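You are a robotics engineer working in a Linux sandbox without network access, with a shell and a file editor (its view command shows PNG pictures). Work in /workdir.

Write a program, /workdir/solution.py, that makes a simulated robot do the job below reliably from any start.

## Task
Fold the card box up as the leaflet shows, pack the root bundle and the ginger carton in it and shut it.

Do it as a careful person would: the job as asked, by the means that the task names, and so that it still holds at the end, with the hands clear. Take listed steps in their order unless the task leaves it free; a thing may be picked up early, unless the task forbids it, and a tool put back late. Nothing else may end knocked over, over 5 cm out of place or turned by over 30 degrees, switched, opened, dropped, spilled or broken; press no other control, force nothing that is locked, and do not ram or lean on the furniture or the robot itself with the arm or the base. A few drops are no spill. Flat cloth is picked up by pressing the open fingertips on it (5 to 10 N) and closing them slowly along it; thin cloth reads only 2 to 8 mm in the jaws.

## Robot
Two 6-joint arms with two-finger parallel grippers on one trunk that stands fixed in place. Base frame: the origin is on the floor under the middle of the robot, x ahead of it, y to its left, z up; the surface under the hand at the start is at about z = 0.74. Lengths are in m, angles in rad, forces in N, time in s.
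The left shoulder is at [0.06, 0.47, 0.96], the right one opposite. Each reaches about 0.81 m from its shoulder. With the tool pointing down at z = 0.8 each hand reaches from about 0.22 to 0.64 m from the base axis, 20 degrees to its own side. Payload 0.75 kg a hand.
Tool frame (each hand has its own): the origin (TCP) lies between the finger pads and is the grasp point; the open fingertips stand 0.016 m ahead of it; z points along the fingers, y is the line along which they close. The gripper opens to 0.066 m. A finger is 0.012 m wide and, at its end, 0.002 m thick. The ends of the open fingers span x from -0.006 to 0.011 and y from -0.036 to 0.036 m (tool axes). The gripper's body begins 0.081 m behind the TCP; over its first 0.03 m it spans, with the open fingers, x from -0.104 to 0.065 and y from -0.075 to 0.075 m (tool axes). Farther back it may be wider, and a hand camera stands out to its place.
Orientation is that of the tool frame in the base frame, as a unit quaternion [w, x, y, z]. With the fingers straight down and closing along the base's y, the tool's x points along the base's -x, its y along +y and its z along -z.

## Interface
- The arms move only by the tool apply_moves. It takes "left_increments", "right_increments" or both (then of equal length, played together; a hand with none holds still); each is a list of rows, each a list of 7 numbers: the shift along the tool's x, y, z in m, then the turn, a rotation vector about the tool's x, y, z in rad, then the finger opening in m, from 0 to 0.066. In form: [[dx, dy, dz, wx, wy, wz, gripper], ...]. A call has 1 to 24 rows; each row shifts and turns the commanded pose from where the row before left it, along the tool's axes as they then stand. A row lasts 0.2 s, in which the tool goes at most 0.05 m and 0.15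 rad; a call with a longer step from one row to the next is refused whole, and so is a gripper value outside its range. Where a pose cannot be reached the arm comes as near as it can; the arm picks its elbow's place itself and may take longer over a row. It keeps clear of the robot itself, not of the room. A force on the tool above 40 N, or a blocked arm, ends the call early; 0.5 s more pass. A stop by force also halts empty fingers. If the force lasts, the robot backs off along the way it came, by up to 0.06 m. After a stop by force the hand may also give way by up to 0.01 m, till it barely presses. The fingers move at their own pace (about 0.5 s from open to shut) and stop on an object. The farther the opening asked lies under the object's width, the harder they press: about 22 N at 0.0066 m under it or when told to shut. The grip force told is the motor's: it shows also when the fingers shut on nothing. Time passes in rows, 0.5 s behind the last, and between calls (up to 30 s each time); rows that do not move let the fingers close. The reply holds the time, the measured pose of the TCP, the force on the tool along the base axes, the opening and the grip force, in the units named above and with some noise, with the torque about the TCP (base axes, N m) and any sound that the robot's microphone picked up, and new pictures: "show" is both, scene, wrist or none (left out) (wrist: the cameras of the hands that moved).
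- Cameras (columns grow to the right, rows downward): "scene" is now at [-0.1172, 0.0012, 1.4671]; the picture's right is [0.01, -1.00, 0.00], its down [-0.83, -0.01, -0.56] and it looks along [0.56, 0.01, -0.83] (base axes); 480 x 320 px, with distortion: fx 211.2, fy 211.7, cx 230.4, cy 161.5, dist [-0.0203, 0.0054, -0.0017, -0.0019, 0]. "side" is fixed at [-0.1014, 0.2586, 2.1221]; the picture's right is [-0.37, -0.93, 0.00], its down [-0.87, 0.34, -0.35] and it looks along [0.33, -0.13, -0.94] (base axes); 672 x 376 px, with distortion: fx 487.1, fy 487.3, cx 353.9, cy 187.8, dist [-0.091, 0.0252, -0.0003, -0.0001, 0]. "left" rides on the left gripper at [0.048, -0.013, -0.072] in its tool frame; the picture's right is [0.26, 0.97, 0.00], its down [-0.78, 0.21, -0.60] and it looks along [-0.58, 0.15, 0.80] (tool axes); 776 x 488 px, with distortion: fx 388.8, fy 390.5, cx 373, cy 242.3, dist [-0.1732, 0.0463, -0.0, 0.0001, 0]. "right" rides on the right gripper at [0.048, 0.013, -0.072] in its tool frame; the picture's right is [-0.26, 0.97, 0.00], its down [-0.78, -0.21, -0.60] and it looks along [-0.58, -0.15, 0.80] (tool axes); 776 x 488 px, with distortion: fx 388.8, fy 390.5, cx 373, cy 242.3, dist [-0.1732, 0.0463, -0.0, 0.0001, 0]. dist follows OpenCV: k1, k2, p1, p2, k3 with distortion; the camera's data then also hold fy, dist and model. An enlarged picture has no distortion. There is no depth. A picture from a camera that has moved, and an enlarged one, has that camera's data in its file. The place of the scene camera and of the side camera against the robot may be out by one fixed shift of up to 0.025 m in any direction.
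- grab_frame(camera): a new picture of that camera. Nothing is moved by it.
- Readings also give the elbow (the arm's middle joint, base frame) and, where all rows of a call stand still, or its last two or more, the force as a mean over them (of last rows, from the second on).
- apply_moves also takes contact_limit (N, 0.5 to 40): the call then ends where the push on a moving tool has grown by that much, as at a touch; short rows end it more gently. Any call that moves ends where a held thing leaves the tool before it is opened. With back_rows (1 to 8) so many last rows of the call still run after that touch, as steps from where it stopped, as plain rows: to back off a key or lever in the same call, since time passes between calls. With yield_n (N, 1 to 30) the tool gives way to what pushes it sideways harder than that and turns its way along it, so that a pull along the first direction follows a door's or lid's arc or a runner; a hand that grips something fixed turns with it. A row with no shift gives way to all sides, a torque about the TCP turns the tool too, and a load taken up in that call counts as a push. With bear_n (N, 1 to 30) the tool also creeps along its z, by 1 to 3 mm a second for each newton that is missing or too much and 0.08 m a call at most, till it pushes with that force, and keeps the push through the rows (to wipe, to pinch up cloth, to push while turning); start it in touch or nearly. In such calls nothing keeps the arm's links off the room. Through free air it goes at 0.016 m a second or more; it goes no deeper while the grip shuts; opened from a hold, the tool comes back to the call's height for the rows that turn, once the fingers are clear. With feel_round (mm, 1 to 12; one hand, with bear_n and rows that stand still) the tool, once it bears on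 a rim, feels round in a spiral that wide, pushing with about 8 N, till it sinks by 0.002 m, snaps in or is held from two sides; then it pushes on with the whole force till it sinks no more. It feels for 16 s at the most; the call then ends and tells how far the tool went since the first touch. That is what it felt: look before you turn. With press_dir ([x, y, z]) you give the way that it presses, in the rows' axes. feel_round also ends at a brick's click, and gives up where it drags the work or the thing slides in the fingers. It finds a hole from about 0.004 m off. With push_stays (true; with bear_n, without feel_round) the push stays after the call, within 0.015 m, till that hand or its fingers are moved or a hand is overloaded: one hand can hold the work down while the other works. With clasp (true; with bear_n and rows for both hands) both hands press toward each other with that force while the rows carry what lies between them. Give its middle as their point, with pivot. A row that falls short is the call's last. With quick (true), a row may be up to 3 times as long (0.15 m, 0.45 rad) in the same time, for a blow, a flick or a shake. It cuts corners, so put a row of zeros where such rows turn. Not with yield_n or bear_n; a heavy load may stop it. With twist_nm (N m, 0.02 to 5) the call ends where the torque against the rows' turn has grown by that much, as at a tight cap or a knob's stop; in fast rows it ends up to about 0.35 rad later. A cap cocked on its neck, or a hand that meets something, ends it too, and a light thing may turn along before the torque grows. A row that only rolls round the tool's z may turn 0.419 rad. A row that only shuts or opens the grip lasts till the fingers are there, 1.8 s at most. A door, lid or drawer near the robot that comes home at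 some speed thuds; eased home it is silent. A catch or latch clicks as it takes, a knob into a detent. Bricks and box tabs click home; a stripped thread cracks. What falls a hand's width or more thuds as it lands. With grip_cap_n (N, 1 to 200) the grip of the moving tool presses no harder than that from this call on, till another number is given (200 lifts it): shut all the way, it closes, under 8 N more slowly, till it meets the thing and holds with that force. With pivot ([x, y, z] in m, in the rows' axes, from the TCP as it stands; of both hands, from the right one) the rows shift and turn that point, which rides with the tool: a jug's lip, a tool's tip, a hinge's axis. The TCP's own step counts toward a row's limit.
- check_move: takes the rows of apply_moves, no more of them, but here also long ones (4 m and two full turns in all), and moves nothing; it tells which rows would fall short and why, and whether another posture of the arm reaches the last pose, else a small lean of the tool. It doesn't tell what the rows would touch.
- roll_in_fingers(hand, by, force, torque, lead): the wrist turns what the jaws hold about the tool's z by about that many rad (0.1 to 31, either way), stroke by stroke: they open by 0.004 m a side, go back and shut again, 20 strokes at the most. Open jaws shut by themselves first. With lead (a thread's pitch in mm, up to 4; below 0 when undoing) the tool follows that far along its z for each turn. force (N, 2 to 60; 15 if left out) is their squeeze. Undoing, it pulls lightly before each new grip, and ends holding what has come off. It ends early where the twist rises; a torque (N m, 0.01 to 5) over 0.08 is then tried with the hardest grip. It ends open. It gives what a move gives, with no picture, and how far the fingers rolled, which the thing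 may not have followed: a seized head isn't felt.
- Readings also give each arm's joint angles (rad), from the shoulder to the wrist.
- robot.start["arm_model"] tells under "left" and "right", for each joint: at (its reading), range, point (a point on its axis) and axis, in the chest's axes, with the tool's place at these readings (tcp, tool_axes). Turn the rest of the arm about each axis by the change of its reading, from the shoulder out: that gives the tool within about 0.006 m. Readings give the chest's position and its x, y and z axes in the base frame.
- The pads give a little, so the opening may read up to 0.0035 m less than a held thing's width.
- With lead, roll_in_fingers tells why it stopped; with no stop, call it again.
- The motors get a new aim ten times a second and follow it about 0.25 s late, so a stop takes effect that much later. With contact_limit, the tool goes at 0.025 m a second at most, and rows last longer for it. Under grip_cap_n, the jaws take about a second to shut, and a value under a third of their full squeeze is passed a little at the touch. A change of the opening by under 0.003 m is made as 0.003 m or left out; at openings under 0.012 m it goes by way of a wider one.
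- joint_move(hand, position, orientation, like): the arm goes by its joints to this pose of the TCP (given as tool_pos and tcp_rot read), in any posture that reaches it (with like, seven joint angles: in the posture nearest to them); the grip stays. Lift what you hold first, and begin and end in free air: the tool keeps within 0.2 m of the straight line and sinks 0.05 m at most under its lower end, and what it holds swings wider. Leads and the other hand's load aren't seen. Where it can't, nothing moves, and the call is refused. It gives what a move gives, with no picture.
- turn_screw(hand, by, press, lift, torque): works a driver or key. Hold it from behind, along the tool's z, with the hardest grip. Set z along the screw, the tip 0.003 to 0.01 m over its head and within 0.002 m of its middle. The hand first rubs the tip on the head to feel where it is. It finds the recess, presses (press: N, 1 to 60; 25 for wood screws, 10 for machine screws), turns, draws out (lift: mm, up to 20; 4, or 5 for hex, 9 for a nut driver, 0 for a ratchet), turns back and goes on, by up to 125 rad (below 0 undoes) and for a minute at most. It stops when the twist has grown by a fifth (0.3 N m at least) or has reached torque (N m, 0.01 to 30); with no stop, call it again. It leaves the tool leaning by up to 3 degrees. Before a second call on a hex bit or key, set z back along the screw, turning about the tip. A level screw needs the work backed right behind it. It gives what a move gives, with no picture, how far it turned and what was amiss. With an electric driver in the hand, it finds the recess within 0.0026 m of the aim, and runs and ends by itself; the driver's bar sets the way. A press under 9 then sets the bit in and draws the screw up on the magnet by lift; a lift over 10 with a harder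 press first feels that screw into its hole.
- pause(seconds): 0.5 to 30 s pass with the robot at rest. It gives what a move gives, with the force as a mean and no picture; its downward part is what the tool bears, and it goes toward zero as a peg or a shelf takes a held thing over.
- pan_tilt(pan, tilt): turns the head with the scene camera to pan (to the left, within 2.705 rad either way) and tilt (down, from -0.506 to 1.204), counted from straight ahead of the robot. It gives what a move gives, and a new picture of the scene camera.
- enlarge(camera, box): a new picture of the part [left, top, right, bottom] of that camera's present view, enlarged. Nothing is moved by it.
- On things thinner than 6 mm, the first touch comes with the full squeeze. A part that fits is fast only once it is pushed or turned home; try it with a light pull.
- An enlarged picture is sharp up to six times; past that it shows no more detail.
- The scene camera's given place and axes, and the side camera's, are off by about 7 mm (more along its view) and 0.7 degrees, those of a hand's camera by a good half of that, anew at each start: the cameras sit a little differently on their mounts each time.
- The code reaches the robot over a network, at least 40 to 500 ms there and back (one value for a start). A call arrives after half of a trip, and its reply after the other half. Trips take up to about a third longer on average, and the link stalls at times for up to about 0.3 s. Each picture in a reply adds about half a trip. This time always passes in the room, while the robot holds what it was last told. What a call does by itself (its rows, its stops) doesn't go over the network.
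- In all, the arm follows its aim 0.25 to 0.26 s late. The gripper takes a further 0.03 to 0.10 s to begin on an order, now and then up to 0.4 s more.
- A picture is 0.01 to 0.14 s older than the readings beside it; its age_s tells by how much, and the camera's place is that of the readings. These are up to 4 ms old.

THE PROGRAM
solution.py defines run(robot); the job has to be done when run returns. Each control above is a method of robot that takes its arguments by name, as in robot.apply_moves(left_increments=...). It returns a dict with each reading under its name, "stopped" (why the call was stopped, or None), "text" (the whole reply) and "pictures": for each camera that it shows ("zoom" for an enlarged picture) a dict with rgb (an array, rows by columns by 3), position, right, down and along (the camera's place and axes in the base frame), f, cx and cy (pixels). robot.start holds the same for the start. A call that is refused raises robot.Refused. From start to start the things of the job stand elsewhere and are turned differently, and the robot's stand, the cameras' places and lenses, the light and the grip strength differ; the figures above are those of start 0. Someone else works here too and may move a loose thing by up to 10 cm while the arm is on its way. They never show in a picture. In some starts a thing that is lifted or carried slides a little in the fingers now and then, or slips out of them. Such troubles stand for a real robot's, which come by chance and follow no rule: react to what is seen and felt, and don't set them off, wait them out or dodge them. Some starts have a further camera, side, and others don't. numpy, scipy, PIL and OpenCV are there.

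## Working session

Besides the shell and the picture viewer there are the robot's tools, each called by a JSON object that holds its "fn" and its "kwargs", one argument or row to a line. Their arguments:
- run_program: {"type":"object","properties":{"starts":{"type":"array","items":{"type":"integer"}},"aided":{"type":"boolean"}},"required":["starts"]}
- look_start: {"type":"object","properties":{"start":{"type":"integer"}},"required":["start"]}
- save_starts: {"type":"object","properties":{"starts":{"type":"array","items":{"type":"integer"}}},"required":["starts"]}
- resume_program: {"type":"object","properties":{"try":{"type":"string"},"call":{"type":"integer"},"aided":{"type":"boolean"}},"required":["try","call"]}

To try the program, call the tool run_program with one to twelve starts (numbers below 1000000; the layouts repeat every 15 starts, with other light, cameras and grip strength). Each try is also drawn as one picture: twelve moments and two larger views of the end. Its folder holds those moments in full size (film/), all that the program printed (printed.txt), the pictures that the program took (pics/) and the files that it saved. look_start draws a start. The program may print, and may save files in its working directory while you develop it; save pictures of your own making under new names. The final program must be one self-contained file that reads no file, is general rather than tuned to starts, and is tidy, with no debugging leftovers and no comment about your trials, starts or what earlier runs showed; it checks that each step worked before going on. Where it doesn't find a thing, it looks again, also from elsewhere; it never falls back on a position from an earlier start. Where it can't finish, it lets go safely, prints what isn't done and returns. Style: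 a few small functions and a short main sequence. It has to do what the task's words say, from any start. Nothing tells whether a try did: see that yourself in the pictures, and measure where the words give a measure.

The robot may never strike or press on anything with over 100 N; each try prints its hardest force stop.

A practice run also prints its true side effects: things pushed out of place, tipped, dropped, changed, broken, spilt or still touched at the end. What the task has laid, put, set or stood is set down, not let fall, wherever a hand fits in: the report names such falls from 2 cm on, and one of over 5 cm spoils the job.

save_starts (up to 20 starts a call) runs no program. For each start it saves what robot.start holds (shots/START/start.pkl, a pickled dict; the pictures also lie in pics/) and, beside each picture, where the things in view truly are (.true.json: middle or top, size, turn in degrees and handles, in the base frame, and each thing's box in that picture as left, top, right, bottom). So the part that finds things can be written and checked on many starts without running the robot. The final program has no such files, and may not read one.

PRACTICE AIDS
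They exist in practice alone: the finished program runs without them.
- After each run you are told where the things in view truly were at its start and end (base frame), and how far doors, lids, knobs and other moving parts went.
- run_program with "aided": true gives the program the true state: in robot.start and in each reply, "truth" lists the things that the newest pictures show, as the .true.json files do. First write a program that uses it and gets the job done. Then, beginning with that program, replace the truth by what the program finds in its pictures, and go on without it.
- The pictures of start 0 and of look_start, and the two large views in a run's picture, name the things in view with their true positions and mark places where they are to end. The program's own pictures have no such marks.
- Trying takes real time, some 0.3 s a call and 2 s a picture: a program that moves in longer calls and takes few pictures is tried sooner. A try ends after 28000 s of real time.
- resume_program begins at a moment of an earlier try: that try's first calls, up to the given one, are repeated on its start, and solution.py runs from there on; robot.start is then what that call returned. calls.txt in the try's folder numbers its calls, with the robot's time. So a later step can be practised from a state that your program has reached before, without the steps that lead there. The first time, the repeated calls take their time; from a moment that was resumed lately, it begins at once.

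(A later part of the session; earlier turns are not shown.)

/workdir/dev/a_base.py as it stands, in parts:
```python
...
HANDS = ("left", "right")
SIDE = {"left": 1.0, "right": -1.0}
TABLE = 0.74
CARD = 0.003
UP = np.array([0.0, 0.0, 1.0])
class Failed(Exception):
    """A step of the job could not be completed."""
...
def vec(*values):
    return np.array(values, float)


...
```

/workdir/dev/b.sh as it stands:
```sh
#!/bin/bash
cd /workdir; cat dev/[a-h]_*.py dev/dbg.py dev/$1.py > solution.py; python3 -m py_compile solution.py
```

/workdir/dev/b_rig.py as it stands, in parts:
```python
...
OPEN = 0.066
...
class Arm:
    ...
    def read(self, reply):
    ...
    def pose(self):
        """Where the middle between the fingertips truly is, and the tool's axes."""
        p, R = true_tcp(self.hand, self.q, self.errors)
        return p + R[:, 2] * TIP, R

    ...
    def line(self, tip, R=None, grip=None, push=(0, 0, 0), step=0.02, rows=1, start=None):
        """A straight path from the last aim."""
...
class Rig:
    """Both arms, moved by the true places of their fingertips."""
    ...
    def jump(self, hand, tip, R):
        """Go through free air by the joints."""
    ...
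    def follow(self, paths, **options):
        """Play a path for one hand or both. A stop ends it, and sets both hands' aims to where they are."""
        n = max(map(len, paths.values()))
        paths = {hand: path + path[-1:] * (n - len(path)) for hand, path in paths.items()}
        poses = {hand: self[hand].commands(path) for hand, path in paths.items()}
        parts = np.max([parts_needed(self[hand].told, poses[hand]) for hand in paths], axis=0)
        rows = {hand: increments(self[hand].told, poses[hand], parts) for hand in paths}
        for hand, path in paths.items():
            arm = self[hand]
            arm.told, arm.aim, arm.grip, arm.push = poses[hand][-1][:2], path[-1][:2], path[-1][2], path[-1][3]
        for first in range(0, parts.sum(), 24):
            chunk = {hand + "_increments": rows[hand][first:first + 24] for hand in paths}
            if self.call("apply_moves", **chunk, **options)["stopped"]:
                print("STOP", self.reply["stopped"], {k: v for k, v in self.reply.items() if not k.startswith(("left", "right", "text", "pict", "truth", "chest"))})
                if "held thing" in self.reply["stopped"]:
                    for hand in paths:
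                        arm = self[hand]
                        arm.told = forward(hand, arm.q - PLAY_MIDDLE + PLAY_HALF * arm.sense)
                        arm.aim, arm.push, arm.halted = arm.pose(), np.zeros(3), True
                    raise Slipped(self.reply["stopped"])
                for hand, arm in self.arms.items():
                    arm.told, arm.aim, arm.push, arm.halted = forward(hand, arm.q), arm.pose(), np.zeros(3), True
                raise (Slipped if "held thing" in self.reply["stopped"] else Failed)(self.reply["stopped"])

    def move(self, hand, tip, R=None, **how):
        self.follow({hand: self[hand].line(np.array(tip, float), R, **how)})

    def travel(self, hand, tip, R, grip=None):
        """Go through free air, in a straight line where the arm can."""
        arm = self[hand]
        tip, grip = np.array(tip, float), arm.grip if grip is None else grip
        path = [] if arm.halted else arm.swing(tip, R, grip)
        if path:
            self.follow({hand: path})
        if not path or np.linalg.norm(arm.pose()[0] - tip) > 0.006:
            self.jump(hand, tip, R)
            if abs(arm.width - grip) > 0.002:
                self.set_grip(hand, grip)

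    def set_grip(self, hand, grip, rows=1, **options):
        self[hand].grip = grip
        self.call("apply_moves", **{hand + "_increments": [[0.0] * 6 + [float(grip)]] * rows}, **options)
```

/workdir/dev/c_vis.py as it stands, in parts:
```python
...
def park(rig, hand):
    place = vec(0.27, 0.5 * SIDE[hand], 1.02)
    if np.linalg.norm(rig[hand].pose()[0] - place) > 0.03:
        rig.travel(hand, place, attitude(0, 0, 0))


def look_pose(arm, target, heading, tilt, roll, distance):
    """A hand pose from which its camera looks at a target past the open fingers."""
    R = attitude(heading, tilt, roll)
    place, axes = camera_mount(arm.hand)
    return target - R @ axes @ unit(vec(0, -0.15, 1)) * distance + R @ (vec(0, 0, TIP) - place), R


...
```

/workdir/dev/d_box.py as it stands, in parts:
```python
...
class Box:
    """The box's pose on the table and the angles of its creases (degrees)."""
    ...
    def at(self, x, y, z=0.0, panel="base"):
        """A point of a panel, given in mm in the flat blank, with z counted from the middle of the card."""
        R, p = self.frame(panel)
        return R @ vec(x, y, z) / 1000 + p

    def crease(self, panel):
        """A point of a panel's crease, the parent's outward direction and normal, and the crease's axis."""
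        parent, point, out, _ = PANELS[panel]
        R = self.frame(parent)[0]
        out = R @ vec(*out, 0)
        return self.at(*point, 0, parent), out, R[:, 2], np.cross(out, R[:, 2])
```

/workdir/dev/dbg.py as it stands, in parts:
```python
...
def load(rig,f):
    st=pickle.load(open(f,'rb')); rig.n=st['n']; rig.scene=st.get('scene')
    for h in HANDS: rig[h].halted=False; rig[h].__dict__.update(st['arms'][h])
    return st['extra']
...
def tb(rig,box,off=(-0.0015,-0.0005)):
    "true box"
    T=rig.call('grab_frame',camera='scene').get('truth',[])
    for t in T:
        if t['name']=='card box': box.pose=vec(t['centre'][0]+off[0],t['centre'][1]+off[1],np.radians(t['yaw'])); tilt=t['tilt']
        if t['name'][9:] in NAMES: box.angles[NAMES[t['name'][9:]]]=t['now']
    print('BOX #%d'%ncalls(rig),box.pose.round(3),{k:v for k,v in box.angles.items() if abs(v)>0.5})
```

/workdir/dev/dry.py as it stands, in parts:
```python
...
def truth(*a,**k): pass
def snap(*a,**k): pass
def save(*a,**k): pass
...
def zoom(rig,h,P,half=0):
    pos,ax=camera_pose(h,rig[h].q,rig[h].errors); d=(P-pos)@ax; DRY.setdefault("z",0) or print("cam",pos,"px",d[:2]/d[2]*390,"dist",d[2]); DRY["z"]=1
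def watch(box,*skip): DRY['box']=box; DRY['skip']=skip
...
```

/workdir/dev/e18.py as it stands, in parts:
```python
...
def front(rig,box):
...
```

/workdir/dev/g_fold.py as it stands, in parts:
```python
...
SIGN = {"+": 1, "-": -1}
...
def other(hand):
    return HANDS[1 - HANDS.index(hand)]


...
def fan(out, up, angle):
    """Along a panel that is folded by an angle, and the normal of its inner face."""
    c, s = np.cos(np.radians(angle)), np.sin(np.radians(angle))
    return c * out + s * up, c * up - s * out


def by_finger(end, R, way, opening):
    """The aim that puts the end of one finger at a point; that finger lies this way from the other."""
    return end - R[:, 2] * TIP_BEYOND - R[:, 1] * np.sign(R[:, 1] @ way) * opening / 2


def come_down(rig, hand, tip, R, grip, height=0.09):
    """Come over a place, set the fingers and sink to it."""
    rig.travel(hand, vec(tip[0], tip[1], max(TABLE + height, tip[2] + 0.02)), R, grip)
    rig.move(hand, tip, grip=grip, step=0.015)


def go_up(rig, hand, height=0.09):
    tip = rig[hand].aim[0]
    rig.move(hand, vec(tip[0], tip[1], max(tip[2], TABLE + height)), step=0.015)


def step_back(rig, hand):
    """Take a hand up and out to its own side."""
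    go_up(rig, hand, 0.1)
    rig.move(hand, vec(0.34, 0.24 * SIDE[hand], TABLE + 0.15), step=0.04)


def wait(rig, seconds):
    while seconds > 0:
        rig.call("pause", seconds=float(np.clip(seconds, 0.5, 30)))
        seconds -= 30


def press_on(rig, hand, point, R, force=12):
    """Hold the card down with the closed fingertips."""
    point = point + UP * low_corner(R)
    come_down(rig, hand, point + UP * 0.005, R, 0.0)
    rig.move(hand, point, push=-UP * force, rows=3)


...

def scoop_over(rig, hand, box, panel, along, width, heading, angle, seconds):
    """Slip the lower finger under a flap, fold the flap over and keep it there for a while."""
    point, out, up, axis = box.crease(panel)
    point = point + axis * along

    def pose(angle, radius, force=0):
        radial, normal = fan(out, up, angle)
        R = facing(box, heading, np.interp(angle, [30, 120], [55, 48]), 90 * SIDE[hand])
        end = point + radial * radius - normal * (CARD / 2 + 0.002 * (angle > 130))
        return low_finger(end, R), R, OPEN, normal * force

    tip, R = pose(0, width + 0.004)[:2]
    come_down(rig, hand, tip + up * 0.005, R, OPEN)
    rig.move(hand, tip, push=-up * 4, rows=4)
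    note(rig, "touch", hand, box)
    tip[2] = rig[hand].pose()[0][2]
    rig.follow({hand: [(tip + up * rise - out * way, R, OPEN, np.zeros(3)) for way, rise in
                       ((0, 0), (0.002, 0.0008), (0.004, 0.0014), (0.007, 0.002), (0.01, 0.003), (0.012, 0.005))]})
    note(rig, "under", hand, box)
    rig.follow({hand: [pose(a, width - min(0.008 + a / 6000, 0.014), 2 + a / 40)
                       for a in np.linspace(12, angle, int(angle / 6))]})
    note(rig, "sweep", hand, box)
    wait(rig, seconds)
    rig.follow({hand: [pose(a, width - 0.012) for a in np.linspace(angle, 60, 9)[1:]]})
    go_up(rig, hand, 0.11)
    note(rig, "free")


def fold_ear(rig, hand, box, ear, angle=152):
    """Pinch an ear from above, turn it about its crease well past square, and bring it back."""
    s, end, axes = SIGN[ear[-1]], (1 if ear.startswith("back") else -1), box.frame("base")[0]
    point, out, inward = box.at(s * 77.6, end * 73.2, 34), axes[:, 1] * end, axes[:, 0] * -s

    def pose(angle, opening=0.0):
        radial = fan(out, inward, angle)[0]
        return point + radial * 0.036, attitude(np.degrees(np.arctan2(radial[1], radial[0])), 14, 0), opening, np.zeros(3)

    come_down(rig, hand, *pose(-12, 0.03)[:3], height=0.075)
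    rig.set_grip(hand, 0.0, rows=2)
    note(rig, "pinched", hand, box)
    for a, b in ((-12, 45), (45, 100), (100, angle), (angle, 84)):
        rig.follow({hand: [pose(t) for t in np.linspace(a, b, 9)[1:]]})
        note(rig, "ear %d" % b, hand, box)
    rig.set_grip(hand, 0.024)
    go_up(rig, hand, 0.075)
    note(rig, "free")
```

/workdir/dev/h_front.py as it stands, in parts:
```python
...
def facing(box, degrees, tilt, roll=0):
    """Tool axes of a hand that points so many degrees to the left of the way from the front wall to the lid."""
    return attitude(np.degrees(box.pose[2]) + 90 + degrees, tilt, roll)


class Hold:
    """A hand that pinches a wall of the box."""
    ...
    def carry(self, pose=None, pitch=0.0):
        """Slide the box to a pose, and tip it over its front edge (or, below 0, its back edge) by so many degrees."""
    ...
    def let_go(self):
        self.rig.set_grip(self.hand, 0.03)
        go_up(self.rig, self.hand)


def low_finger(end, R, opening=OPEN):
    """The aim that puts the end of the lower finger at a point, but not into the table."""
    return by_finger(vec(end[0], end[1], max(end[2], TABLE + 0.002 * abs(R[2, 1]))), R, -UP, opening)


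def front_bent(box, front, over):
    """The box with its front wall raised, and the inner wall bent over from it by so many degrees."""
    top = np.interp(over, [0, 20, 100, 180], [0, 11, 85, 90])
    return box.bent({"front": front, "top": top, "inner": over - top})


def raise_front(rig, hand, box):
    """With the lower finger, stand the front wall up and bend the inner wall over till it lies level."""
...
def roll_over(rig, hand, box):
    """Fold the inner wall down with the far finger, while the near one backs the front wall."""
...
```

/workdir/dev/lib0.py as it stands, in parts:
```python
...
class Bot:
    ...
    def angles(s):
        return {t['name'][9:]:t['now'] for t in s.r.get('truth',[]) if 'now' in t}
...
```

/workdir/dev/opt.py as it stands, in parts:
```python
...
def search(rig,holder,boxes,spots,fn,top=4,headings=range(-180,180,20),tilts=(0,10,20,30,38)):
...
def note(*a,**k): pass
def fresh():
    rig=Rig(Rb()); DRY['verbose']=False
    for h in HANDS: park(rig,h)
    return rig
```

```bash
cd /workdir; python3 - <<'EOF'
p='/workdir/dev/b_rig.py'; s=open(p).read()
a=s.index('                print("STOP"'); b=s.index('                for hand, arm in self.arms.items():\n                    arm.told, arm.aim, arm.push, arm.halted = forward')
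s=s[:a]+s[b:]
s=s.replace('''            self.jump(hand, tip, R)
            if abs(arm.width - grip) > 0.002:
                self.set_grip(hand, grip)
''','''            self.jump(hand, tip, R)
        if abs(arm.width - grip) > 0.003 and not (grip == arm.grip == 0.0 and arm.squeezing):
            self.set_grip(hand, grip)
''').replace(" and not (grip == arm.grip == 0.0 and arm.squeezing)","")
open(p,'w').write(s)
p='/workdir/dev/h_front.py'; s=open(p).read()
a=s.index('    path = []\n    for over in np.r_[[92]')
s=s[:a]+'''    path = []
    for over in np.r_[[92] * 6, np.linspace(92, 156, 13)]:
        bent = front_bent(box, np.interp(over, [92, 130, 156], [83, 86, 89]), over)
        end = bent.at(0, np.interp(over, [92, 130, 156], [-169, -168, -173]), -1.5, "inner")
        back = bent.at(0, -76.7 - (end[2] - TABLE) * 1000, -1.5 - np.interp(over, [135, 156], [9, 1]), "front")
        opening = min((end - back) @ ahead, 0.016 + 0.006 * len(path))
        path.append((by_finger(end, R, ahead, opening), R, opening, -UP * np.interp(over, [92, 105, 135, 156], [4, 6, 5, 2])))
    path = rig[hand].line(*path[0], rows=8) + path[1:]
    rig.follow({hand: path[:-6]})
    for first in (-6, -3):
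        note(rig, "roll", hand, box)
        if rig[hand].pose()[0][2] > path[first - 1][0][2] + 0.008:
            raise Failed("the inner wall does not go down")
        with contextlib.suppress(Slipped):
            rig.follow({hand: path[first:][:3]})
    note(rig, "roll", hand, box)
    for _ in range(6):
        rig.set_grip(hand, 0.0, rows=3)
        note(rig, "squeezed", hand, box)
        if rig[hand].width < 0.0095:
            break
        rig.set_grip(hand, rig[hand].width + 0.004)
        note(rig, "opened", hand, box)
'''
open(p,'w').write(s)
EOF
cat > dev/e20.py <<'EOF'
def run(robot):
    rig=Rig(robot); d=load(rig,'/workdir/runs/034_start8/under.pkl'); box=Box(d['pose'],d['angles'])
    raise_front(rig,'left',box)
    go_up(rig,'right',0.08); park(rig,'right')
    roll_over(rig,'left',box)
    a=rig['left']; p,R=a.pose()
    save(rig,'squeezed',pose=box.pose,angles=box.angles)
    for cap in (12,8,5):
        rig.set_grip('left',0.0,rows=3,grip_cap_n=cap); note(rig,'cap %d'%cap,'left',box)
    with contextlib.suppress(Slipped): rig.move('left',p-UP*0.003,R,push=-UP*8,rows=4)
    note(rig,'down','left',box)
    rig.set_grip('left',0.0,rows=3,grip_cap_n=200); note(rig,'full','left',box)
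    rig.set_grip('left',0.03); note(rig,'open'); go_up(rig,'left',0.07); note(rig,'up','left',box); tb(rig,box)
    tip,R=look_pose(rig['right'],box.at(40,-60,5),90,30,0,0.2); rig.travel('right',tip,R,OPEN); zoom(rig,'right',box.at(40,-60,10),70)
    save(rig,'locked',pose=box.pose,angles=box.angles)
    press_on(rig,'left',box.at(0,-73,49.5),facing(box,0,0,90),8); note(rig,'press 8','left',box)
    rig.move('left',box.at(0,-73,49.5),push=-UP*15,rows=3); note(rig,'press 15','left',box)
    go_up(rig,'left',0.1); note(rig,'up'); zoom(rig,'right',box.at(40,-60,10),70)
    for h in HANDS: park(rig,h)
    tb(rig,box); save(rig,'front',pose=box.pose,angles=box.angles)
EOF
dev/b.sh e20
```

```text
(no output)
```

{"fn": "resume_program", "kwargs": {
  "try": "034_start8",
  "call": 261,
  "aided": true
}}

```text
start 8: the program ran to its end; ended at 632 s after 34 calls; force stops 0; side effects: none; picture: runs/039_start8/film.png
truly, at the start (base frame, m): card box middle [0.403, 0.006, 0.741], turned -164.0 degrees; root bundle middle [0.356, 0.323, 0.751], turned -51.0 degrees; card box inside top [0.403, 0.004, 0.743], turned -164.0 degrees; ginger carton middle [0.389, -0.432, 0.75], turned 77.0 degrees; card box right front ear middle [0.278, 0.077, 0.741], turned to -0.0 degrees (shut 90.0, open 0.0); card box right back ear middle [0.334, -0.118, 0.741], turned to 0.0 degrees (shut 90.0, open 0.0); card box right lid wing middle [0.371, -0.21, 0.741], turned to 0.0 degrees (shut 90.0, open 0.0); card box front wall middle [0.375, 0.103, 0.741], turned to -0.0 degrees (shut 90.0, open 0.0); card box wall top middle [0.367, 0.129, 0.741], turned to -0.0 degrees (shut 90.0, open 0.0); card box right side middle [0.306, -0.022, 0.741], turned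 to -0.0 degrees (shut 90.0, open 0.0); card box inner wall middle [0.36, 0.155, 0.741], turned to 0.0 degrees (shut 90.0, open 0.0); card box lid middle [0.457, -0.183, 0.741], turned to 0.0 degrees (shut 90.0, open 0.0); card box back wall middle [0.431, -0.091, 0.741], turned to -0.0 degrees (shut 90.0, open 0.0); card box lid flap middle [0.483, -0.27, 0.741], turned to 0.0 degrees (shut 90.0, open 0.0); card box left front ear middle [0.471, 0.132, 0.741], turned to -0.0 degrees (shut 90.0, open 0.0); card box left side middle [0.5, 0.034, 0.741], turned to -0.0 degrees (shut 90.0, open 0.0)
truly, at the end (base frame, m): card box middle [0.362, 0.054, 0.742], turned 180.0 degrees; root bundle middle [0.339, 0.488, 0.751], turned 0.0 degrees; card box inside top [0.362, 0.052, 0.743], turned 180.0 degrees; ginger carton middle [0.389, -0.432, 0.75], turned 77.0 degrees; card box lid flap middle [0.36, -0.234, 0.742], turned to 0.2 degrees (shut 90.0, open 0.0)
truly, parts that move: card box right front ear turns from 90 (shut) to 0 (open) degrees: -0 at the start, -0 to 101.3 on the way, 89.6 at the end; card box right back ear turns from 90 (shut) to 0 (open) degrees: 0 at the start, 0 to 76.2 on the way, 75.7 at the end; card box right lid wing turns from 90 (shut) to 0 (open) degrees: 0 at the start, 0 to 0.1 on the way, 0.1 at the end; card box front wall turns from 90 (shut) to 0 (open) degrees: -0 at the start, -0 to 92.2 on the way, 89.5 at the end; card box wall top turns from 90 (shut) to 0 (open) degrees: -0 at the start, -0 to 97.2 on the way, 81.1 at the end; card box right side turns from 90 (shut) to 0 (open) degrees: -0 at the start, -0 to 90 on the way, 89.6 at the end; card box inner wall turns from 90 (shut) to 0 (open) degrees: 0 at the start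, 0 to 109.5 on the way, 97.9 at the end; card box lid turns from 90 (shut) to 0 (open) degrees: 0 at the start, -0.1 to 0.1 on the way, 0.1 at the end
front #262 l err [ 0.  -0.3  1.2] F [  0.  -4. -10.] w 32.1 iw=7 wt=8 rbe=76 rs=82 lbe=78 fw=47 ls=82 rfe=79 lfe=80
front #263 l err [-1.4 -1.   1.3] F [ 12. -11.   5.] w 32.0 wt=8 rs=80 fw=91 ls=81 rfe=91 lfe=91
front #264 l err [-1.7  1.3  3.9] F [11. -8.  8.] w 25.5 iw=13 wt=38 fw=92 rfe=101 lfe=102
front #265 l err [-0.9  2.4  2.4] F [ 3. -4.  9.] w 14.6 iw=18 wt=67 fw=87 rfe=93 lfe=93 rs=84 ls=84
roll #268 l err [ 0.5  0.3 -2.1] F [-2.  4. 10.] w 49.5 iw=30 wt=90 fw=86 rfe=89 lfe=89 rs=90 ls=90
roll #269 l err [ 0.1 -1.2 -1. ] F [0. 2. 8.] w 41.1 iw=34 wt=97 fw=88
roll #270 l err [0. 0. 0.] F [0. 1. 1.] w 25.8 iw=56
squeezed #271 l err [-0.5  0.4 -0. ] F [-4.  4.  2.] w 18.0 iw=80 wt=85
opened #272 l err [ 0.   0.3 -0. ] F [ 3. -3.  1.] w 20.6 iw=74 wt=88
squeezed #273 l err [-0.5 -0.2 -0. ] F [-6.  5.  2.] w 8.2 iw=110 fw=90 wt=71
CHECKPOINT squeezed call 273
cap 12 #274 l err [-0.5 -0.1  0. ] F [-5.  4.  2.] w 8.7 
cap 8 #275 l err [-0.5 -0.1  0. ] F [-5.  5.  2.] w 8.8 
cap 5 #276 l err [-0.5 -0.1  0. ] F [-5.  4.  1.] w 8.8 
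down #277 l err [-2.5  1.9  2.8] F [ 4. -6.  7.] w 8.8 iw=109 wt=72
full #278 l err [-2.4  1.7  2.7] F [-4.  4. 10.] w 8.2 
open #279  iw=105 wt=74
up #280 l err [-2.1  3.6  4.3] F [ 2. -1. -9.] w 30.3 
BOX #281 [0.362 0.052 3.124] {'front': 89.7, 'top': 74.0, 'inner': 104.9, 'side+': 89.6, 'front ear+': 89.6, 'back ear+': 75.7, 'side-': 89.9, 'front ear-': 89.6, 'back ear-': 77.0}
CHECKPOINT locked call 285
   TEXT 289 heard: click, click
press 8 #289 l err [ 0.8 -1.5 -0.9] F [ 8. -8. 15.] w 0.0 wt=81 iw=98
press 15 #290 l err [ 0.5 -0.8  0.4] F [ 12. -13.  25.] w 0.0 rfe=90 lfe=90
up #291  
BOX #295 [0.36  0.054 3.142] {'front': 89.7, 'top': 74.0, 'inner': 104.9, 'side+': 89.6, 'front ear+': 89.6, 'back ear+': 75.7, 'side-': 89.9, 'front ear-': 89.6, 'back ear-': 77.0}
CHECKPOINT front call 295
```

```bash
cd /workdir
cat > dev/e21.py <<'EOF'
def run(robot):
    rig=Rig(robot); d=load(rig,'/workdir/runs/039_start8/squeezed.pkl'); box=Box(d['pose'],d['angles'])
    a=rig['left']; p,R=a.pose(); print((p-TABLE*UP)*1000)
    rig.set_grip('left',0.0,rows=3,grip_cap_n=8); note(rig,'cap','left',box)
    for f in (10,16,22):
        with contextlib.suppress(Slipped): rig.move('left',p-UP*0.004,R,push=-UP*f,rows=3)
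        note(rig,'down %d'%f,'left',box)
    with contextlib.suppress(Slipped): rig.move('left',p-UP*0.004,R,rows=3)
    rig.set_grip('left',0.03,grip_cap_n=200); note(rig,'open'); go_up(rig,'left',0.07); note(rig,'up','left',box)
EOF
dev/b.sh e21
```

```text
(no output)
```

{"fn": "resume_program", "kwargs": {
  "try": "039_start8",
  "call": 273,
  "aided": true
}}

```text
start 8: the program ran to its end; ended at 615 s after 7 calls; force stops 0; side effects: none; picture: runs/040_start8/film.png
truly, at the start (base frame, m): card box middle [0.403, 0.006, 0.741], turned -164.0 degrees; root bundle middle [0.356, 0.323, 0.751], turned -51.0 degrees; card box inside top [0.403, 0.004, 0.743], turned -164.0 degrees; ginger carton middle [0.389, -0.432, 0.75], turned 77.0 degrees; card box right front ear middle [0.278, 0.077, 0.741], turned to -0.0 degrees (shut 90.0, open 0.0); card box right back ear middle [0.334, -0.118, 0.741], turned to 0.0 degrees (shut 90.0, open 0.0); card box right lid wing middle [0.371, -0.21, 0.741], turned to 0.0 degrees (shut 90.0, open 0.0); card box front wall middle [0.375, 0.103, 0.741], turned to -0.0 degrees (shut 90.0, open 0.0); card box wall top middle [0.367, 0.129, 0.741], turned to -0.0 degrees (shut 90.0, open 0.0); card box right side middle [0.306, -0.022, 0.741], turned to -0.0 degrees (shut 90.0, open 0.0); card box inner wall middle [0.36, 0.155, 0.741], turned to 0.0 degrees (shut 90.0, open 0.0); card box lid middle [0.457, -0.183, 0.741], turned to 0.0 degrees (shut 90.0, open 0.0); card box back wall middle [0.431, -0.091, 0.741], turned to -0.0 degrees (shut 90.0, open 0.0); card box lid flap middle [0.483, -0.27, 0.741], turned to 0.0 degrees (shut 90.0, open 0.0); card box left front ear middle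 [0.471, 0.132, 0.741], turned to -0.0 degrees (shut 90.0, open 0.0); card box left side middle [0.5, 0.034, 0.741], turned to -0.0 degrees (shut 90.0, open 0.0)
truly, at the end (base frame, m): card box middle [0.365, 0.052, 0.742], turned 179.0 degrees; root bundle middle [0.339, 0.488, 0.751], turned 0.0 degrees; card box inside top [0.365, 0.05, 0.743], turned 179.0 degrees; ginger carton middle [0.389, -0.432, 0.75], turned 77.0 degrees; card box wall top middle [0.366, 0.126, 0.79], turned to 80.9 degrees (shut 90.0, open 0.0); card box inner wall middle [0.366, 0.122, 0.767], turned to 98.2 degrees (shut 90.0, open 0.0); card box front wall middle [0.366, 0.129, 0.766], turned to 89.5 degrees (shut 90.0, open 0.0); card box right front ear middle [0.318, 0.126, 0.766], turned to 89.6 degrees (shut 90.0, open 0.0); card box left front ear middle [0.413, 0.125, 0.766], turned to 89.6 degrees (shut 90.0, open 0.0); card box right side middle [0.289, 0.053, 0.766], turned to 89.6 degrees (shut 90.0, open 0.0); card box left side middle [0.442, 0.051, 0.766], turned to 89.8 degrees (shut 90.0, open 0.0); card box right back ear middle [0.314, -0.027, 0.766], turned to 75.6 degrees (shut 90.0, open 0.0); card box left back ear middle [0.415, -0.028, 0.766], turned to 76.9 degrees (shut 90.0, open 0.0); card box back wall middle [0.364, -0.049, 0.742], turned to -0.0 degrees (shut 90.0, open 0.0); card box lid middle [0.364, -0.144, 0.741], turned to 0.0 degrees (shut 90.0, open 0.0); card box right lid wing middle [0.273, -0.146, 0.742], turned to 0.2 degrees (shut 90.0, open 0.0)
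truly, parts that move: card box right front ear turns from 90 (shut) to 0 (open) degrees: -0 at the start, -0 to 101.3 on the way, 89.6 at the end; card box right back ear turns from 90 (shut) to 0 (open) degrees: 0 at the start, 0 to 76.2 on the way, 75.6 at the end; card box right lid wing turns from 90 (shut) to 0 (open) degrees: 0 at the start, 0 to 0.2 on the way, 0.2 at the end; card box front wall turns from 90 (shut) to 0 (open) degrees: -0 at the start, -0 to 92.2 on the way, 89.5 at the end; card box wall top turns from 90 (shut) to 0 (open) degrees: -0 at the start, -0 to 97.2 on the way, 80.9 at the end; card box right side turns from 90 (shut) to 0 (open) degrees: -0 at the start, -0 to 90 on the way, 89.6 at the end; card box inner wall turns from 90 (shut) to 0 (open) degrees: 0 at the start, 0 to 109.5 on the way, 98.2 at the end; card box lid turns from 90 (shut) to 0 (open) degrees: 0 at the start, -0.1 to 0 on the way, 0 at the end
[361.6038 126.9634  16.8415]
cap #274 l err [-0.4 -0.4 -0.2] F [-6.  4.  2.] w 8.8 iw=109 fw=90 wt=71 lfe=90 rfe=90 ls=90 rs=90 lbe=77 rbe=76
down 10 #275 l err [-1.2  1.   3.8] F [ 4. -6. 10.] w 8.8 iw=108 wt=72
   TEXT 276 heard: click, click
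down 16 #276 l err [-1.2  0.8  0.7] F [ 7. -8. 14.] w 9.2 iw=100 wt=80
down 22 #277 l err [ 3.6 -2.9 -9.5] F [-6.  7. 13.] w 9.2 iw=99 wt=81
open #279  iw=98
up #280 l err [-1.1  3.9  5.4] F [  2.  -2. -10.] w 30.1
```

```bash
cd /workdir; python3 - <<'EOF'
p='/workdir/dev/h_front.py'; s=open(p).read()
s+='''    rig.heard = ""
    rig.set_grip(hand, 0.0, rows=3, grip_cap_n=7)
    tip = rig[hand].pose()[0]
    for force in (16, 21, 26):
        with contextlib.suppress(Slipped):
            rig.move(hand, tip - UP * 0.004, push=-UP * force, rows=3)
        note(rig, "seat", hand, box)
        if "click" in rig.heard:
            break
    with contextlib.suppress(Slipped):
        rig.move(hand, rig[hand].pose()[0], rows=2)
    rig.set_grip(hand, 0.03, grip_cap_n=200)
    go_up(rig, hand)
'''
open(p,'w').write(s)
p='/workdir/dev/g_fold.py'; s=open(p).read()
a=s.index('def scoop_over'); b=s.index('def fold_ear')
s=s[:a]+'''class Scoop:
    """A hand that folds a flap from underneath, with its lower finger."""

    def __init__(self, rig, hand, box, panel, width, heading):
        self.rig, self.hand, self.box, self.width, self.heading = rig, hand, box, width, heading
        self.crease = box.crease(panel)

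    def pose(self, angle, radius, force=0):
        point, out, up, _ = self.crease
        radial, normal = fan(out, up, angle)
        R = facing(self.box, self.heading, np.interp(angle, [30, 120], [55, 48]), 90 * SIDE[self.hand])
        end = point + radial * radius - normal * (CARD / 2 + 0.002 * (angle > 130))
        return low_finger(end, R), R, OPEN, normal * force

    def into_gap(self):
        """Feel for the table, and slip into the small gap under a flap that has been nipped."""
        rig, hand, out = self.rig, self.hand, self.crease[1]
        tip, R = self.pose(0, self.width + 0.004)[:2]
        come_down(rig, hand, tip + UP * 0.005, R, OPEN)
        rig.move(hand, tip, push=-UP * 4, rows=4)
        note(rig, "touch", hand, self.box)
        tip[2] = rig[hand].pose()[0][2]
        rig.follow({hand: [(tip + UP * rise - out * way, R, OPEN, np.zeros(3)) for way, rise in
                           ((0, 0), (0.002, 0.0008), (0.004, 0.0014), (0.007, 0.002), (0.01, 0.003), (0.012, 0.005))]})
        note(rig, "under", hand, self.box)

    def under_lifted(self):
        """Go under a flap that the other hand has lifted off the table."""
        tip, R = self.pose(0, self.width + 0.016)[:2]
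        come_down(self.rig, self.hand, tip + UP * 0.003, R, OPEN)
        self.rig.move(self.hand, self.pose(0, self.width - 0.011)[0] + UP * 0.002, rows=3)
        note(self.rig, "under", self.hand, self.box)

    def fold(self, angle, seconds):
        """Fold the flap over, keep it there for a while and let it come back."""
        rig, hand, width = self.rig, self.hand, self.width
        rig.follow({hand: [self.pose(a, width - min(0.008 + a / 6000, 0.014), 2 + a / 40)
                           for a in np.linspace(12, angle, int(angle / 6))]})
        note(rig, "sweep", hand, self.box)
        wait(rig, seconds)
        rig.follow({hand: [self.pose(a, width - 0.012) for a in np.linspace(angle, 0.42 * angle, 9)[1:]]})
        rig.move(hand, rig[hand].aim[0] + self.crease[1] * 0.015)
        go_up(rig, hand, 0.11)
        note(rig, "free")


'''+s[b:]
open(p,'w').write(s)
EOF
cat > dev/e22.py <<'EOF'
def run(robot):
    rig=Rig(robot); d=load(rig,'/workdir/runs/039_start8/front.pkl'); box=Box(d['pose'],d['angles']); box.pose=vec(0.3605,0.0535,np.pi)
    box.angles.update(top=82,inner=98)
    goal=vec(0.485,0,np.pi/2)
    for s,h in (('-','right'),('+','left')):
        o=other(h); k=SIGN[s]; t='+-'[s=='+']; watch(box,'side'+t,'wing'+s)
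        hold=Hold(rig,o,box,box.at(-k*100.6,25,0,'side'+t),facing(box,180,12),CARD)
        if goal is not None: hold.carry(goal); goal=None; tb(rig,box)
        hold.carry(pitch=7); truth(rig); snap(rig,box.at(0,130,0),75)
        sc=Scoop(rig,h,box,'wing'+s,0.0403,90*k); sc.under_lifted()
        hold.carry(); hold.let_go()
        press_on(rig,o,box.at(0,205,1.5),facing(box,-90*k,27,90*SIDE[o])); note(rig,'held',o,box)
        sc.fold(112,2); box.angles['wing'+s]=55
        step_back(rig,h); step_back(rig,o); tb(rig,box)
    for h in HANDS: park(rig,h)
    save(rig,'wings',pose=box.pose,angles=box.angles)
    flap(rig,box)
def flap(rig,box):
    watch(box,'side+','flap')
    hold=Hold(rig,'left',box,box.at(100.6,25,0,'side+'),facing(box,180,12),CARD)
    hold.carry(vec(0.35,0.17,np.pi)); tb(rig,box); hold.carry(pitch=6); truth(rig)
    sc=Scoop(rig,'right',box,'flap',0.0397,180); sc.under_lifted()
    hold.carry(); hold.let_go()
    press_on(rig,'left',box.at(0,170,1.5),facing(box,25,27,0)); note(rig,'held','left',box)
    sc.fold(158,20)
    step_back(rig,'right'); step_back(rig,'left')
    for h in HANDS: park(rig,h)
    tb(rig,box); snap(rig,box.at(0,130,0),75)
    save(rig,'flap',pose=box.pose,angles=box.angles)
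EOF
cd dev; python3 dry.py e22 2>&1 | cut -c1-200
```

```text
pinched
   move l carry<run: lf+1-side-=-1 lf-1-side-=-1
carried
carried
under
carried
held
   move r fold<run: Lrail-Rf+1=11
sweep
   move r fold<run: Lrail-Rf+1=13
free
pinched
carried
under
carried
held
   move l fold<run: Lf-1-Rrail=11
sweep
   move l fold<run: Lf-1-Rrail=13
free
   move l travel<come_down: lbrk-leaf=-2
pinched
   move l carry<flap: lf-1-back ear+=2
carried
carried
under
carried
   move l move<come_down: lcam-back ear+=4
   move l move<press_on: lcam-back ear+=-1
held
   move r fold<flap: lcam-back ear+=-1 Lbrk-Rf+1=16 Lbrk-Rrail=11
sweep
   move r fold<flap: Lbrk-Rf+1=13 lcam-back ear+=-1
   move r move<fold: lcam-back ear+=-1
   move r move<go_up: lcam-back ear+=-1
free
   move r move<go_up: lcam-back ear+=-1
   move r move<step_back: lcam-back ear+=-1
```

```bash
cd /workdir/dev; cat > /tmp/o2.py <<'EOF'
exec(open('/workdir/dev/opt.py').read())
rig=fresh(); box=Box(vec(0.35,0.17,np.pi)); box.angles.update({k+s:v for s in '+-' for k,v in (('side',90),('front ear',90),('back ear',77),('wing',55))}); box.angles.update(front=90,top=82,inner=98)
def fn():
    sc=Scoop(rig,'right',box,'flap',0.0397,180); sc.under_lifted(); sc.fold(160,0)
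search(rig,'left',[box],[(0,y) for y in (150,170,190)],fn,headings=range(-20,80,20),top=8)
EOF
python3 /tmp/o2.py
```

```text
   spot (0, 150) heading -20 tilt 20 roll 150: hand 37 box 18 env 61 span 0.494 q6 1.3
   spot (0, 150) heading 20 tilt 20 roll 120: hand 35 box 17 env 61 span 0.464 q6 1.7
   spot (0, 150) heading 0 tilt 20 roll 120: hand 35 box 20 env 61 span 0.475 q6 1.2
   spot (0, 150) heading 20 tilt 20 roll -60: hand 35 box 17 env 59 span 0.464 q6 -1.5
   spot (0, 150) heading -20 tilt 20 roll 60: hand 35 box 18 env 59 span 0.494 q6 -0.3
   spot (0, 150) heading -20 tilt 20 roll -30: hand 35 box 14 env 54 span 0.494 q6 -1.8
   spot (0, 150) heading 0 tilt 20 roll -60: hand 31 box 17 env 59 span 0.475 q6 -2.0
   spot (0, 150) heading -20 tilt 30 roll 90: hand 42 box 12 env 43 span 0.479 q6 -0.1
```

```bash
cd /workdir/dev; sed -i 's/box.at(0,170,1.5),facing(box,25,27,0)/box.at(0,160,1.5),facing(box,0,20,120)/; s/-k\*100.6,25,0/-k*100.6,38,0/; s/box.at(100.6,25,0/box.at(100.6,30,0/' e22.py; python3 dry.py e22 2>&1 | grep move; ./b.sh e22
```

```text
   move l carry<run: lf+1-side-=-1 lf-1-side-=-1
   move r fold<run: Lrail-Rf+1=11
   move r fold<run: Lrail-Rf+1=13
   move l fold<run: Lf-1-Rrail=11
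   move l fold<run: Lf-1-Rrail=13
   move l travel<come_down: lbrk-leaf=2
   move l carry<flap: lf-1-back ear+=0
   move r fold<flap: Lrail-Rf+1=20
```

{"fn": "resume_program", "kwargs": {
  "try": "039_start8",
  "call": 295,
  "aided": true
}}

```text
start 8: the program ran to its end; ended at 795 s after 87 calls; force stops 0; side effects: none; picture: runs/041_start8/film.png
truly, at the start (base frame, m): card box middle [0.403, 0.006, 0.741], turned -164.0 degrees; root bundle middle [0.356, 0.323, 0.751], turned -51.0 degrees; card box inside top [0.403, 0.004, 0.743], turned -164.0 degrees; ginger carton middle [0.389, -0.432, 0.75], turned 77.0 degrees; card box right front ear middle [0.278, 0.077, 0.741], turned to -0.0 degrees (shut 90.0, open 0.0); card box right back ear middle [0.334, -0.118, 0.741], turned to 0.0 degrees (shut 90.0, open 0.0); card box right lid wing middle [0.371, -0.21, 0.741], turned to 0.0 degrees (shut 90.0, open 0.0); card box front wall middle [0.375, 0.103, 0.741], turned to -0.0 degrees (shut 90.0, open 0.0); card box wall top middle [0.367, 0.129, 0.741], turned to -0.0 degrees (shut 90.0, open 0.0); card box right side middle [0.306, -0.022, 0.741], turned to -0.0 degrees (shut 90.0, open 0.0); card box inner wall middle [0.36, 0.155, 0.741], turned to 0.0 degrees (shut 90.0, open 0.0); card box lid middle [0.457, -0.183, 0.741], turned to 0.0 degrees (shut 90.0, open 0.0); card box back wall middle [0.431, -0.091, 0.741], turned to -0.0 degrees (shut 90.0, open 0.0); card box lid flap middle [0.483, -0.27, 0.741], turned to 0.0 degrees (shut 90.0, open 0.0); card box left front ear middle [0.471, 0.132, 0.741], turned to -0.0 degrees (shut 90.0, open 0.0); card box left side middle [0.5, 0.034, 0.741], turned to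 -0.0 degrees (shut 90.0, open 0.0)
truly, at the end (base frame, m): card box middle [0.35, 0.174, 0.741], turned 179.0 degrees; root bundle middle [0.339, 0.488, 0.751], turned 0.0 degrees; card box inside top [0.35, 0.172, 0.743], turned 179.0 degrees; ginger carton middle [0.389, -0.432, 0.75], turned 77.0 degrees; card box wall top middle [0.351, 0.247, 0.79], turned to 81.1 degrees (shut 90.0, open 0.0); card box front wall middle [0.351, 0.251, 0.766], turned to 89.5 degrees (shut 90.0, open 0.0); card box inner wall middle [0.351, 0.244, 0.767], turned to 97.9 degrees (shut 90.0, open 0.0); card box right side middle [0.273, 0.176, 0.766], turned to 89.7 degrees (shut 90.0, open 0.0)
truly, parts that move: card box right front ear turns from 90 (shut) to 0 (open) degrees: -0 at the start, -0 to 89.6 on the way, 89.6 at the end; card box right back ear turns from 90 (shut) to 0 (open) degrees: 0 at the start, 0 to 75.7 on the way, 75.6 at the end; card box right lid wing turns from 90 (shut) to 0 (open) degrees: 0 at the start, 0 to 105.5 on the way, 57 at the end; card box front wall turns from 90 (shut) to 0 (open) degrees: -0 at the start, -0 to 90.6 on the way, 89.5 at the end; card box wall top turns from 90 (shut) to 0 (open) degrees: -0 at the start, -0 to 81.1 on the way, 81.1 at the end; card box right side turns from 90 (shut) to 0 (open) degrees: -0 at the start, -0 to 89.8 on the way, 89.7 at the end; card box inner wall turns from 90 (shut) to 0 (open) degrees: 0 at the start, 0 to 109.5 on the way, 97.9 at the end; card box lid turns from 90 (shut) to 0 (open) degrees: 0 at the start, -0.3 to 1.9 on the way, -0 at the end
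wt': 81.1, 'fw': 89.5, 'ls': 89.8} [([0.484, -0.001, 0.751], 90.0, 7)]
under #308 r err [-0.4 -0.7  0.7] F [-10.   6.   7.] w 66.0 
carried #309 l err [-0.4 -0.9  0.4] F [-16. -16.  -2.] w 1.9 lid=2 bw=4
held #314 l err [ 2.2  1.  -2.2] F [15.  7. 20.] w 0.0 lid=0 llw=11 rlw=2 bw=-0
sweep #315 r err [-1.   0.3 -0.6] F [-17.   7.   7.] w 66.0 llw=105
free #319  llw=58
BOX #324 [ 0.484 -0.002  1.553] {'front': 89.5, 'top': 81.1, 'inner': 97.9, 'side+': 89.8, 'front ear+': 89.6, 'back ear+': 75.6, 'wing+': 1.4, 'side-': 89.8, 'front ear-': 89.6, 'back ear-': 76.9, 'wing-': 58.2}
pinched #327 r err [-0.3  1.5 -1. ] F [ 5. -5.  7.] w 1.9 lfe=90
carried #328 r err [-0.6  0.3 -1.4] F [-18.  17.   2.] w 1.9 bw=-1
 #329 t None {'ls': 89.8, 'lbe': 76.9, 'bw': -1.2, 'lfe': 89.6, 'rbe': 75.6, 'iw': 97.9, 'wt': 81.1, 'fw': 89.5, 'rs': 89.8, 'llw': 58.2, 'rlw': 1.4} [([0.487, 0.0, 0.751], 89.0, 7)]
under #333 l err [-1.4 -0.5  1.1] F [9. 7. 8.] w 66.0 
carried #334 r err [-0.8  0.7 -0.4] F [ 17. -15.  -4.] w 1.9 lid=2 bw=4
held #339 r err [ 0.8  1.6 -0.4] F [-4.  2. 16.] w 0.0 lid=0 rlw=14 bw=-0
sweep #340 l err [1.2 0.5 0.4] F [17.  9.  8.] w 66.0 rlw=103
free #344  rlw=57
BOX #349 [ 0.484 -0.005  1.571] {'front': 89.5, 'top': 81.1, 'inner': 97.9, 'side+': 89.8, 'front ear+': 89.6, 'back ear+': 75.6, 'wing+': 57.1, 'side-': 89.8, 'front ear-': 89.6, 'back ear-': 76.9, 'wing-': 58.1}
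CHECKPOINT wings call 351
pinched #354 l err [ 0.1  0.6 -2.4] F [2. 1. 6.] w 1.9 rfe=90
carried #356 l err [ 0.3  0.2 -1.5] F [-9. 15. -9.] w 1.9 
BOX #357 [0.35  0.17  3.124] {'front': 89.5, 'top': 81.1, 'inner': 97.9, 'side+': 89.8, 'front ear+': 89.6, 'back ear+': 75.6, 'wing+': 57.0, 'side-': 89.8, 'front ear-': 89.6, 'back ear-': 76.9, 'wing-': 58.1}
carried #358 l err [ 0.5  0.2 -1.2] F [-9. 15. -8.] w 1.9 bw=-1
 #359 t None {'rs': 89.8, 'rbe': 75.6, 'bw': -1.1, 'rfe': 89.6, 'iw': 97.9, 'wt': 81.1, 'lbe': 76.9, 'fw': 89.5, 'ls': 89.8, 'rlw': 57.0, 'llw': 58.1} [([0.351, 0.17, 0.75], 179.0, 6)]
under #362 r err [-1.4  2.5 -0.6] F [8. 7. 6.] w 66.0 
carried #363 l err [ 0.2 -0.3  1.1] F [  8. -14.   3.] w 1.9 bw=0
held #368 l err [-0.7 -2.5 -3. ] F [ 4. -6. 17.] w 0.0 lf=10
sweep #370 r err [ 0.9 -0.1 -2.5] F [ 7.  8. 10.] w 65.5 lf=161
free #374  lf=100
BOX #381 [0.348 0.174 3.124] {'front': 89.5, 'top': 81.1, 'inner': 97.9, 'side+': 89.7, 'front ear+': 89.6, 'back ear+': 75.6, 'wing+': 57.0, 'side-': 89.8, 'front ear-': 89.6, 'back ear-': 76.9, 'wing-': 58.1}
CHECKPOINT flap call 382
```

View /workdir/runs/041_start8/film.png

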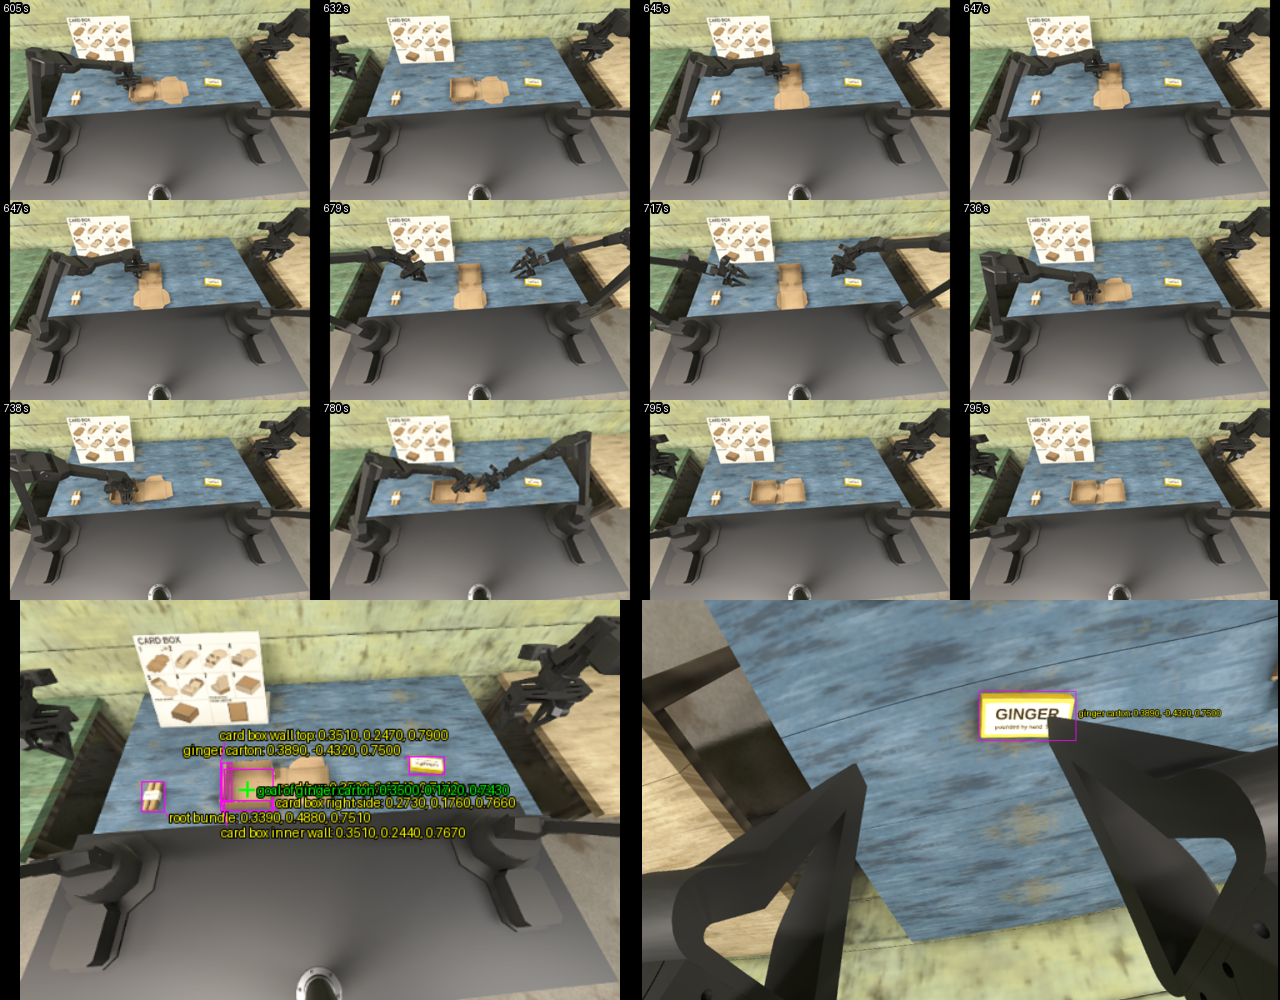

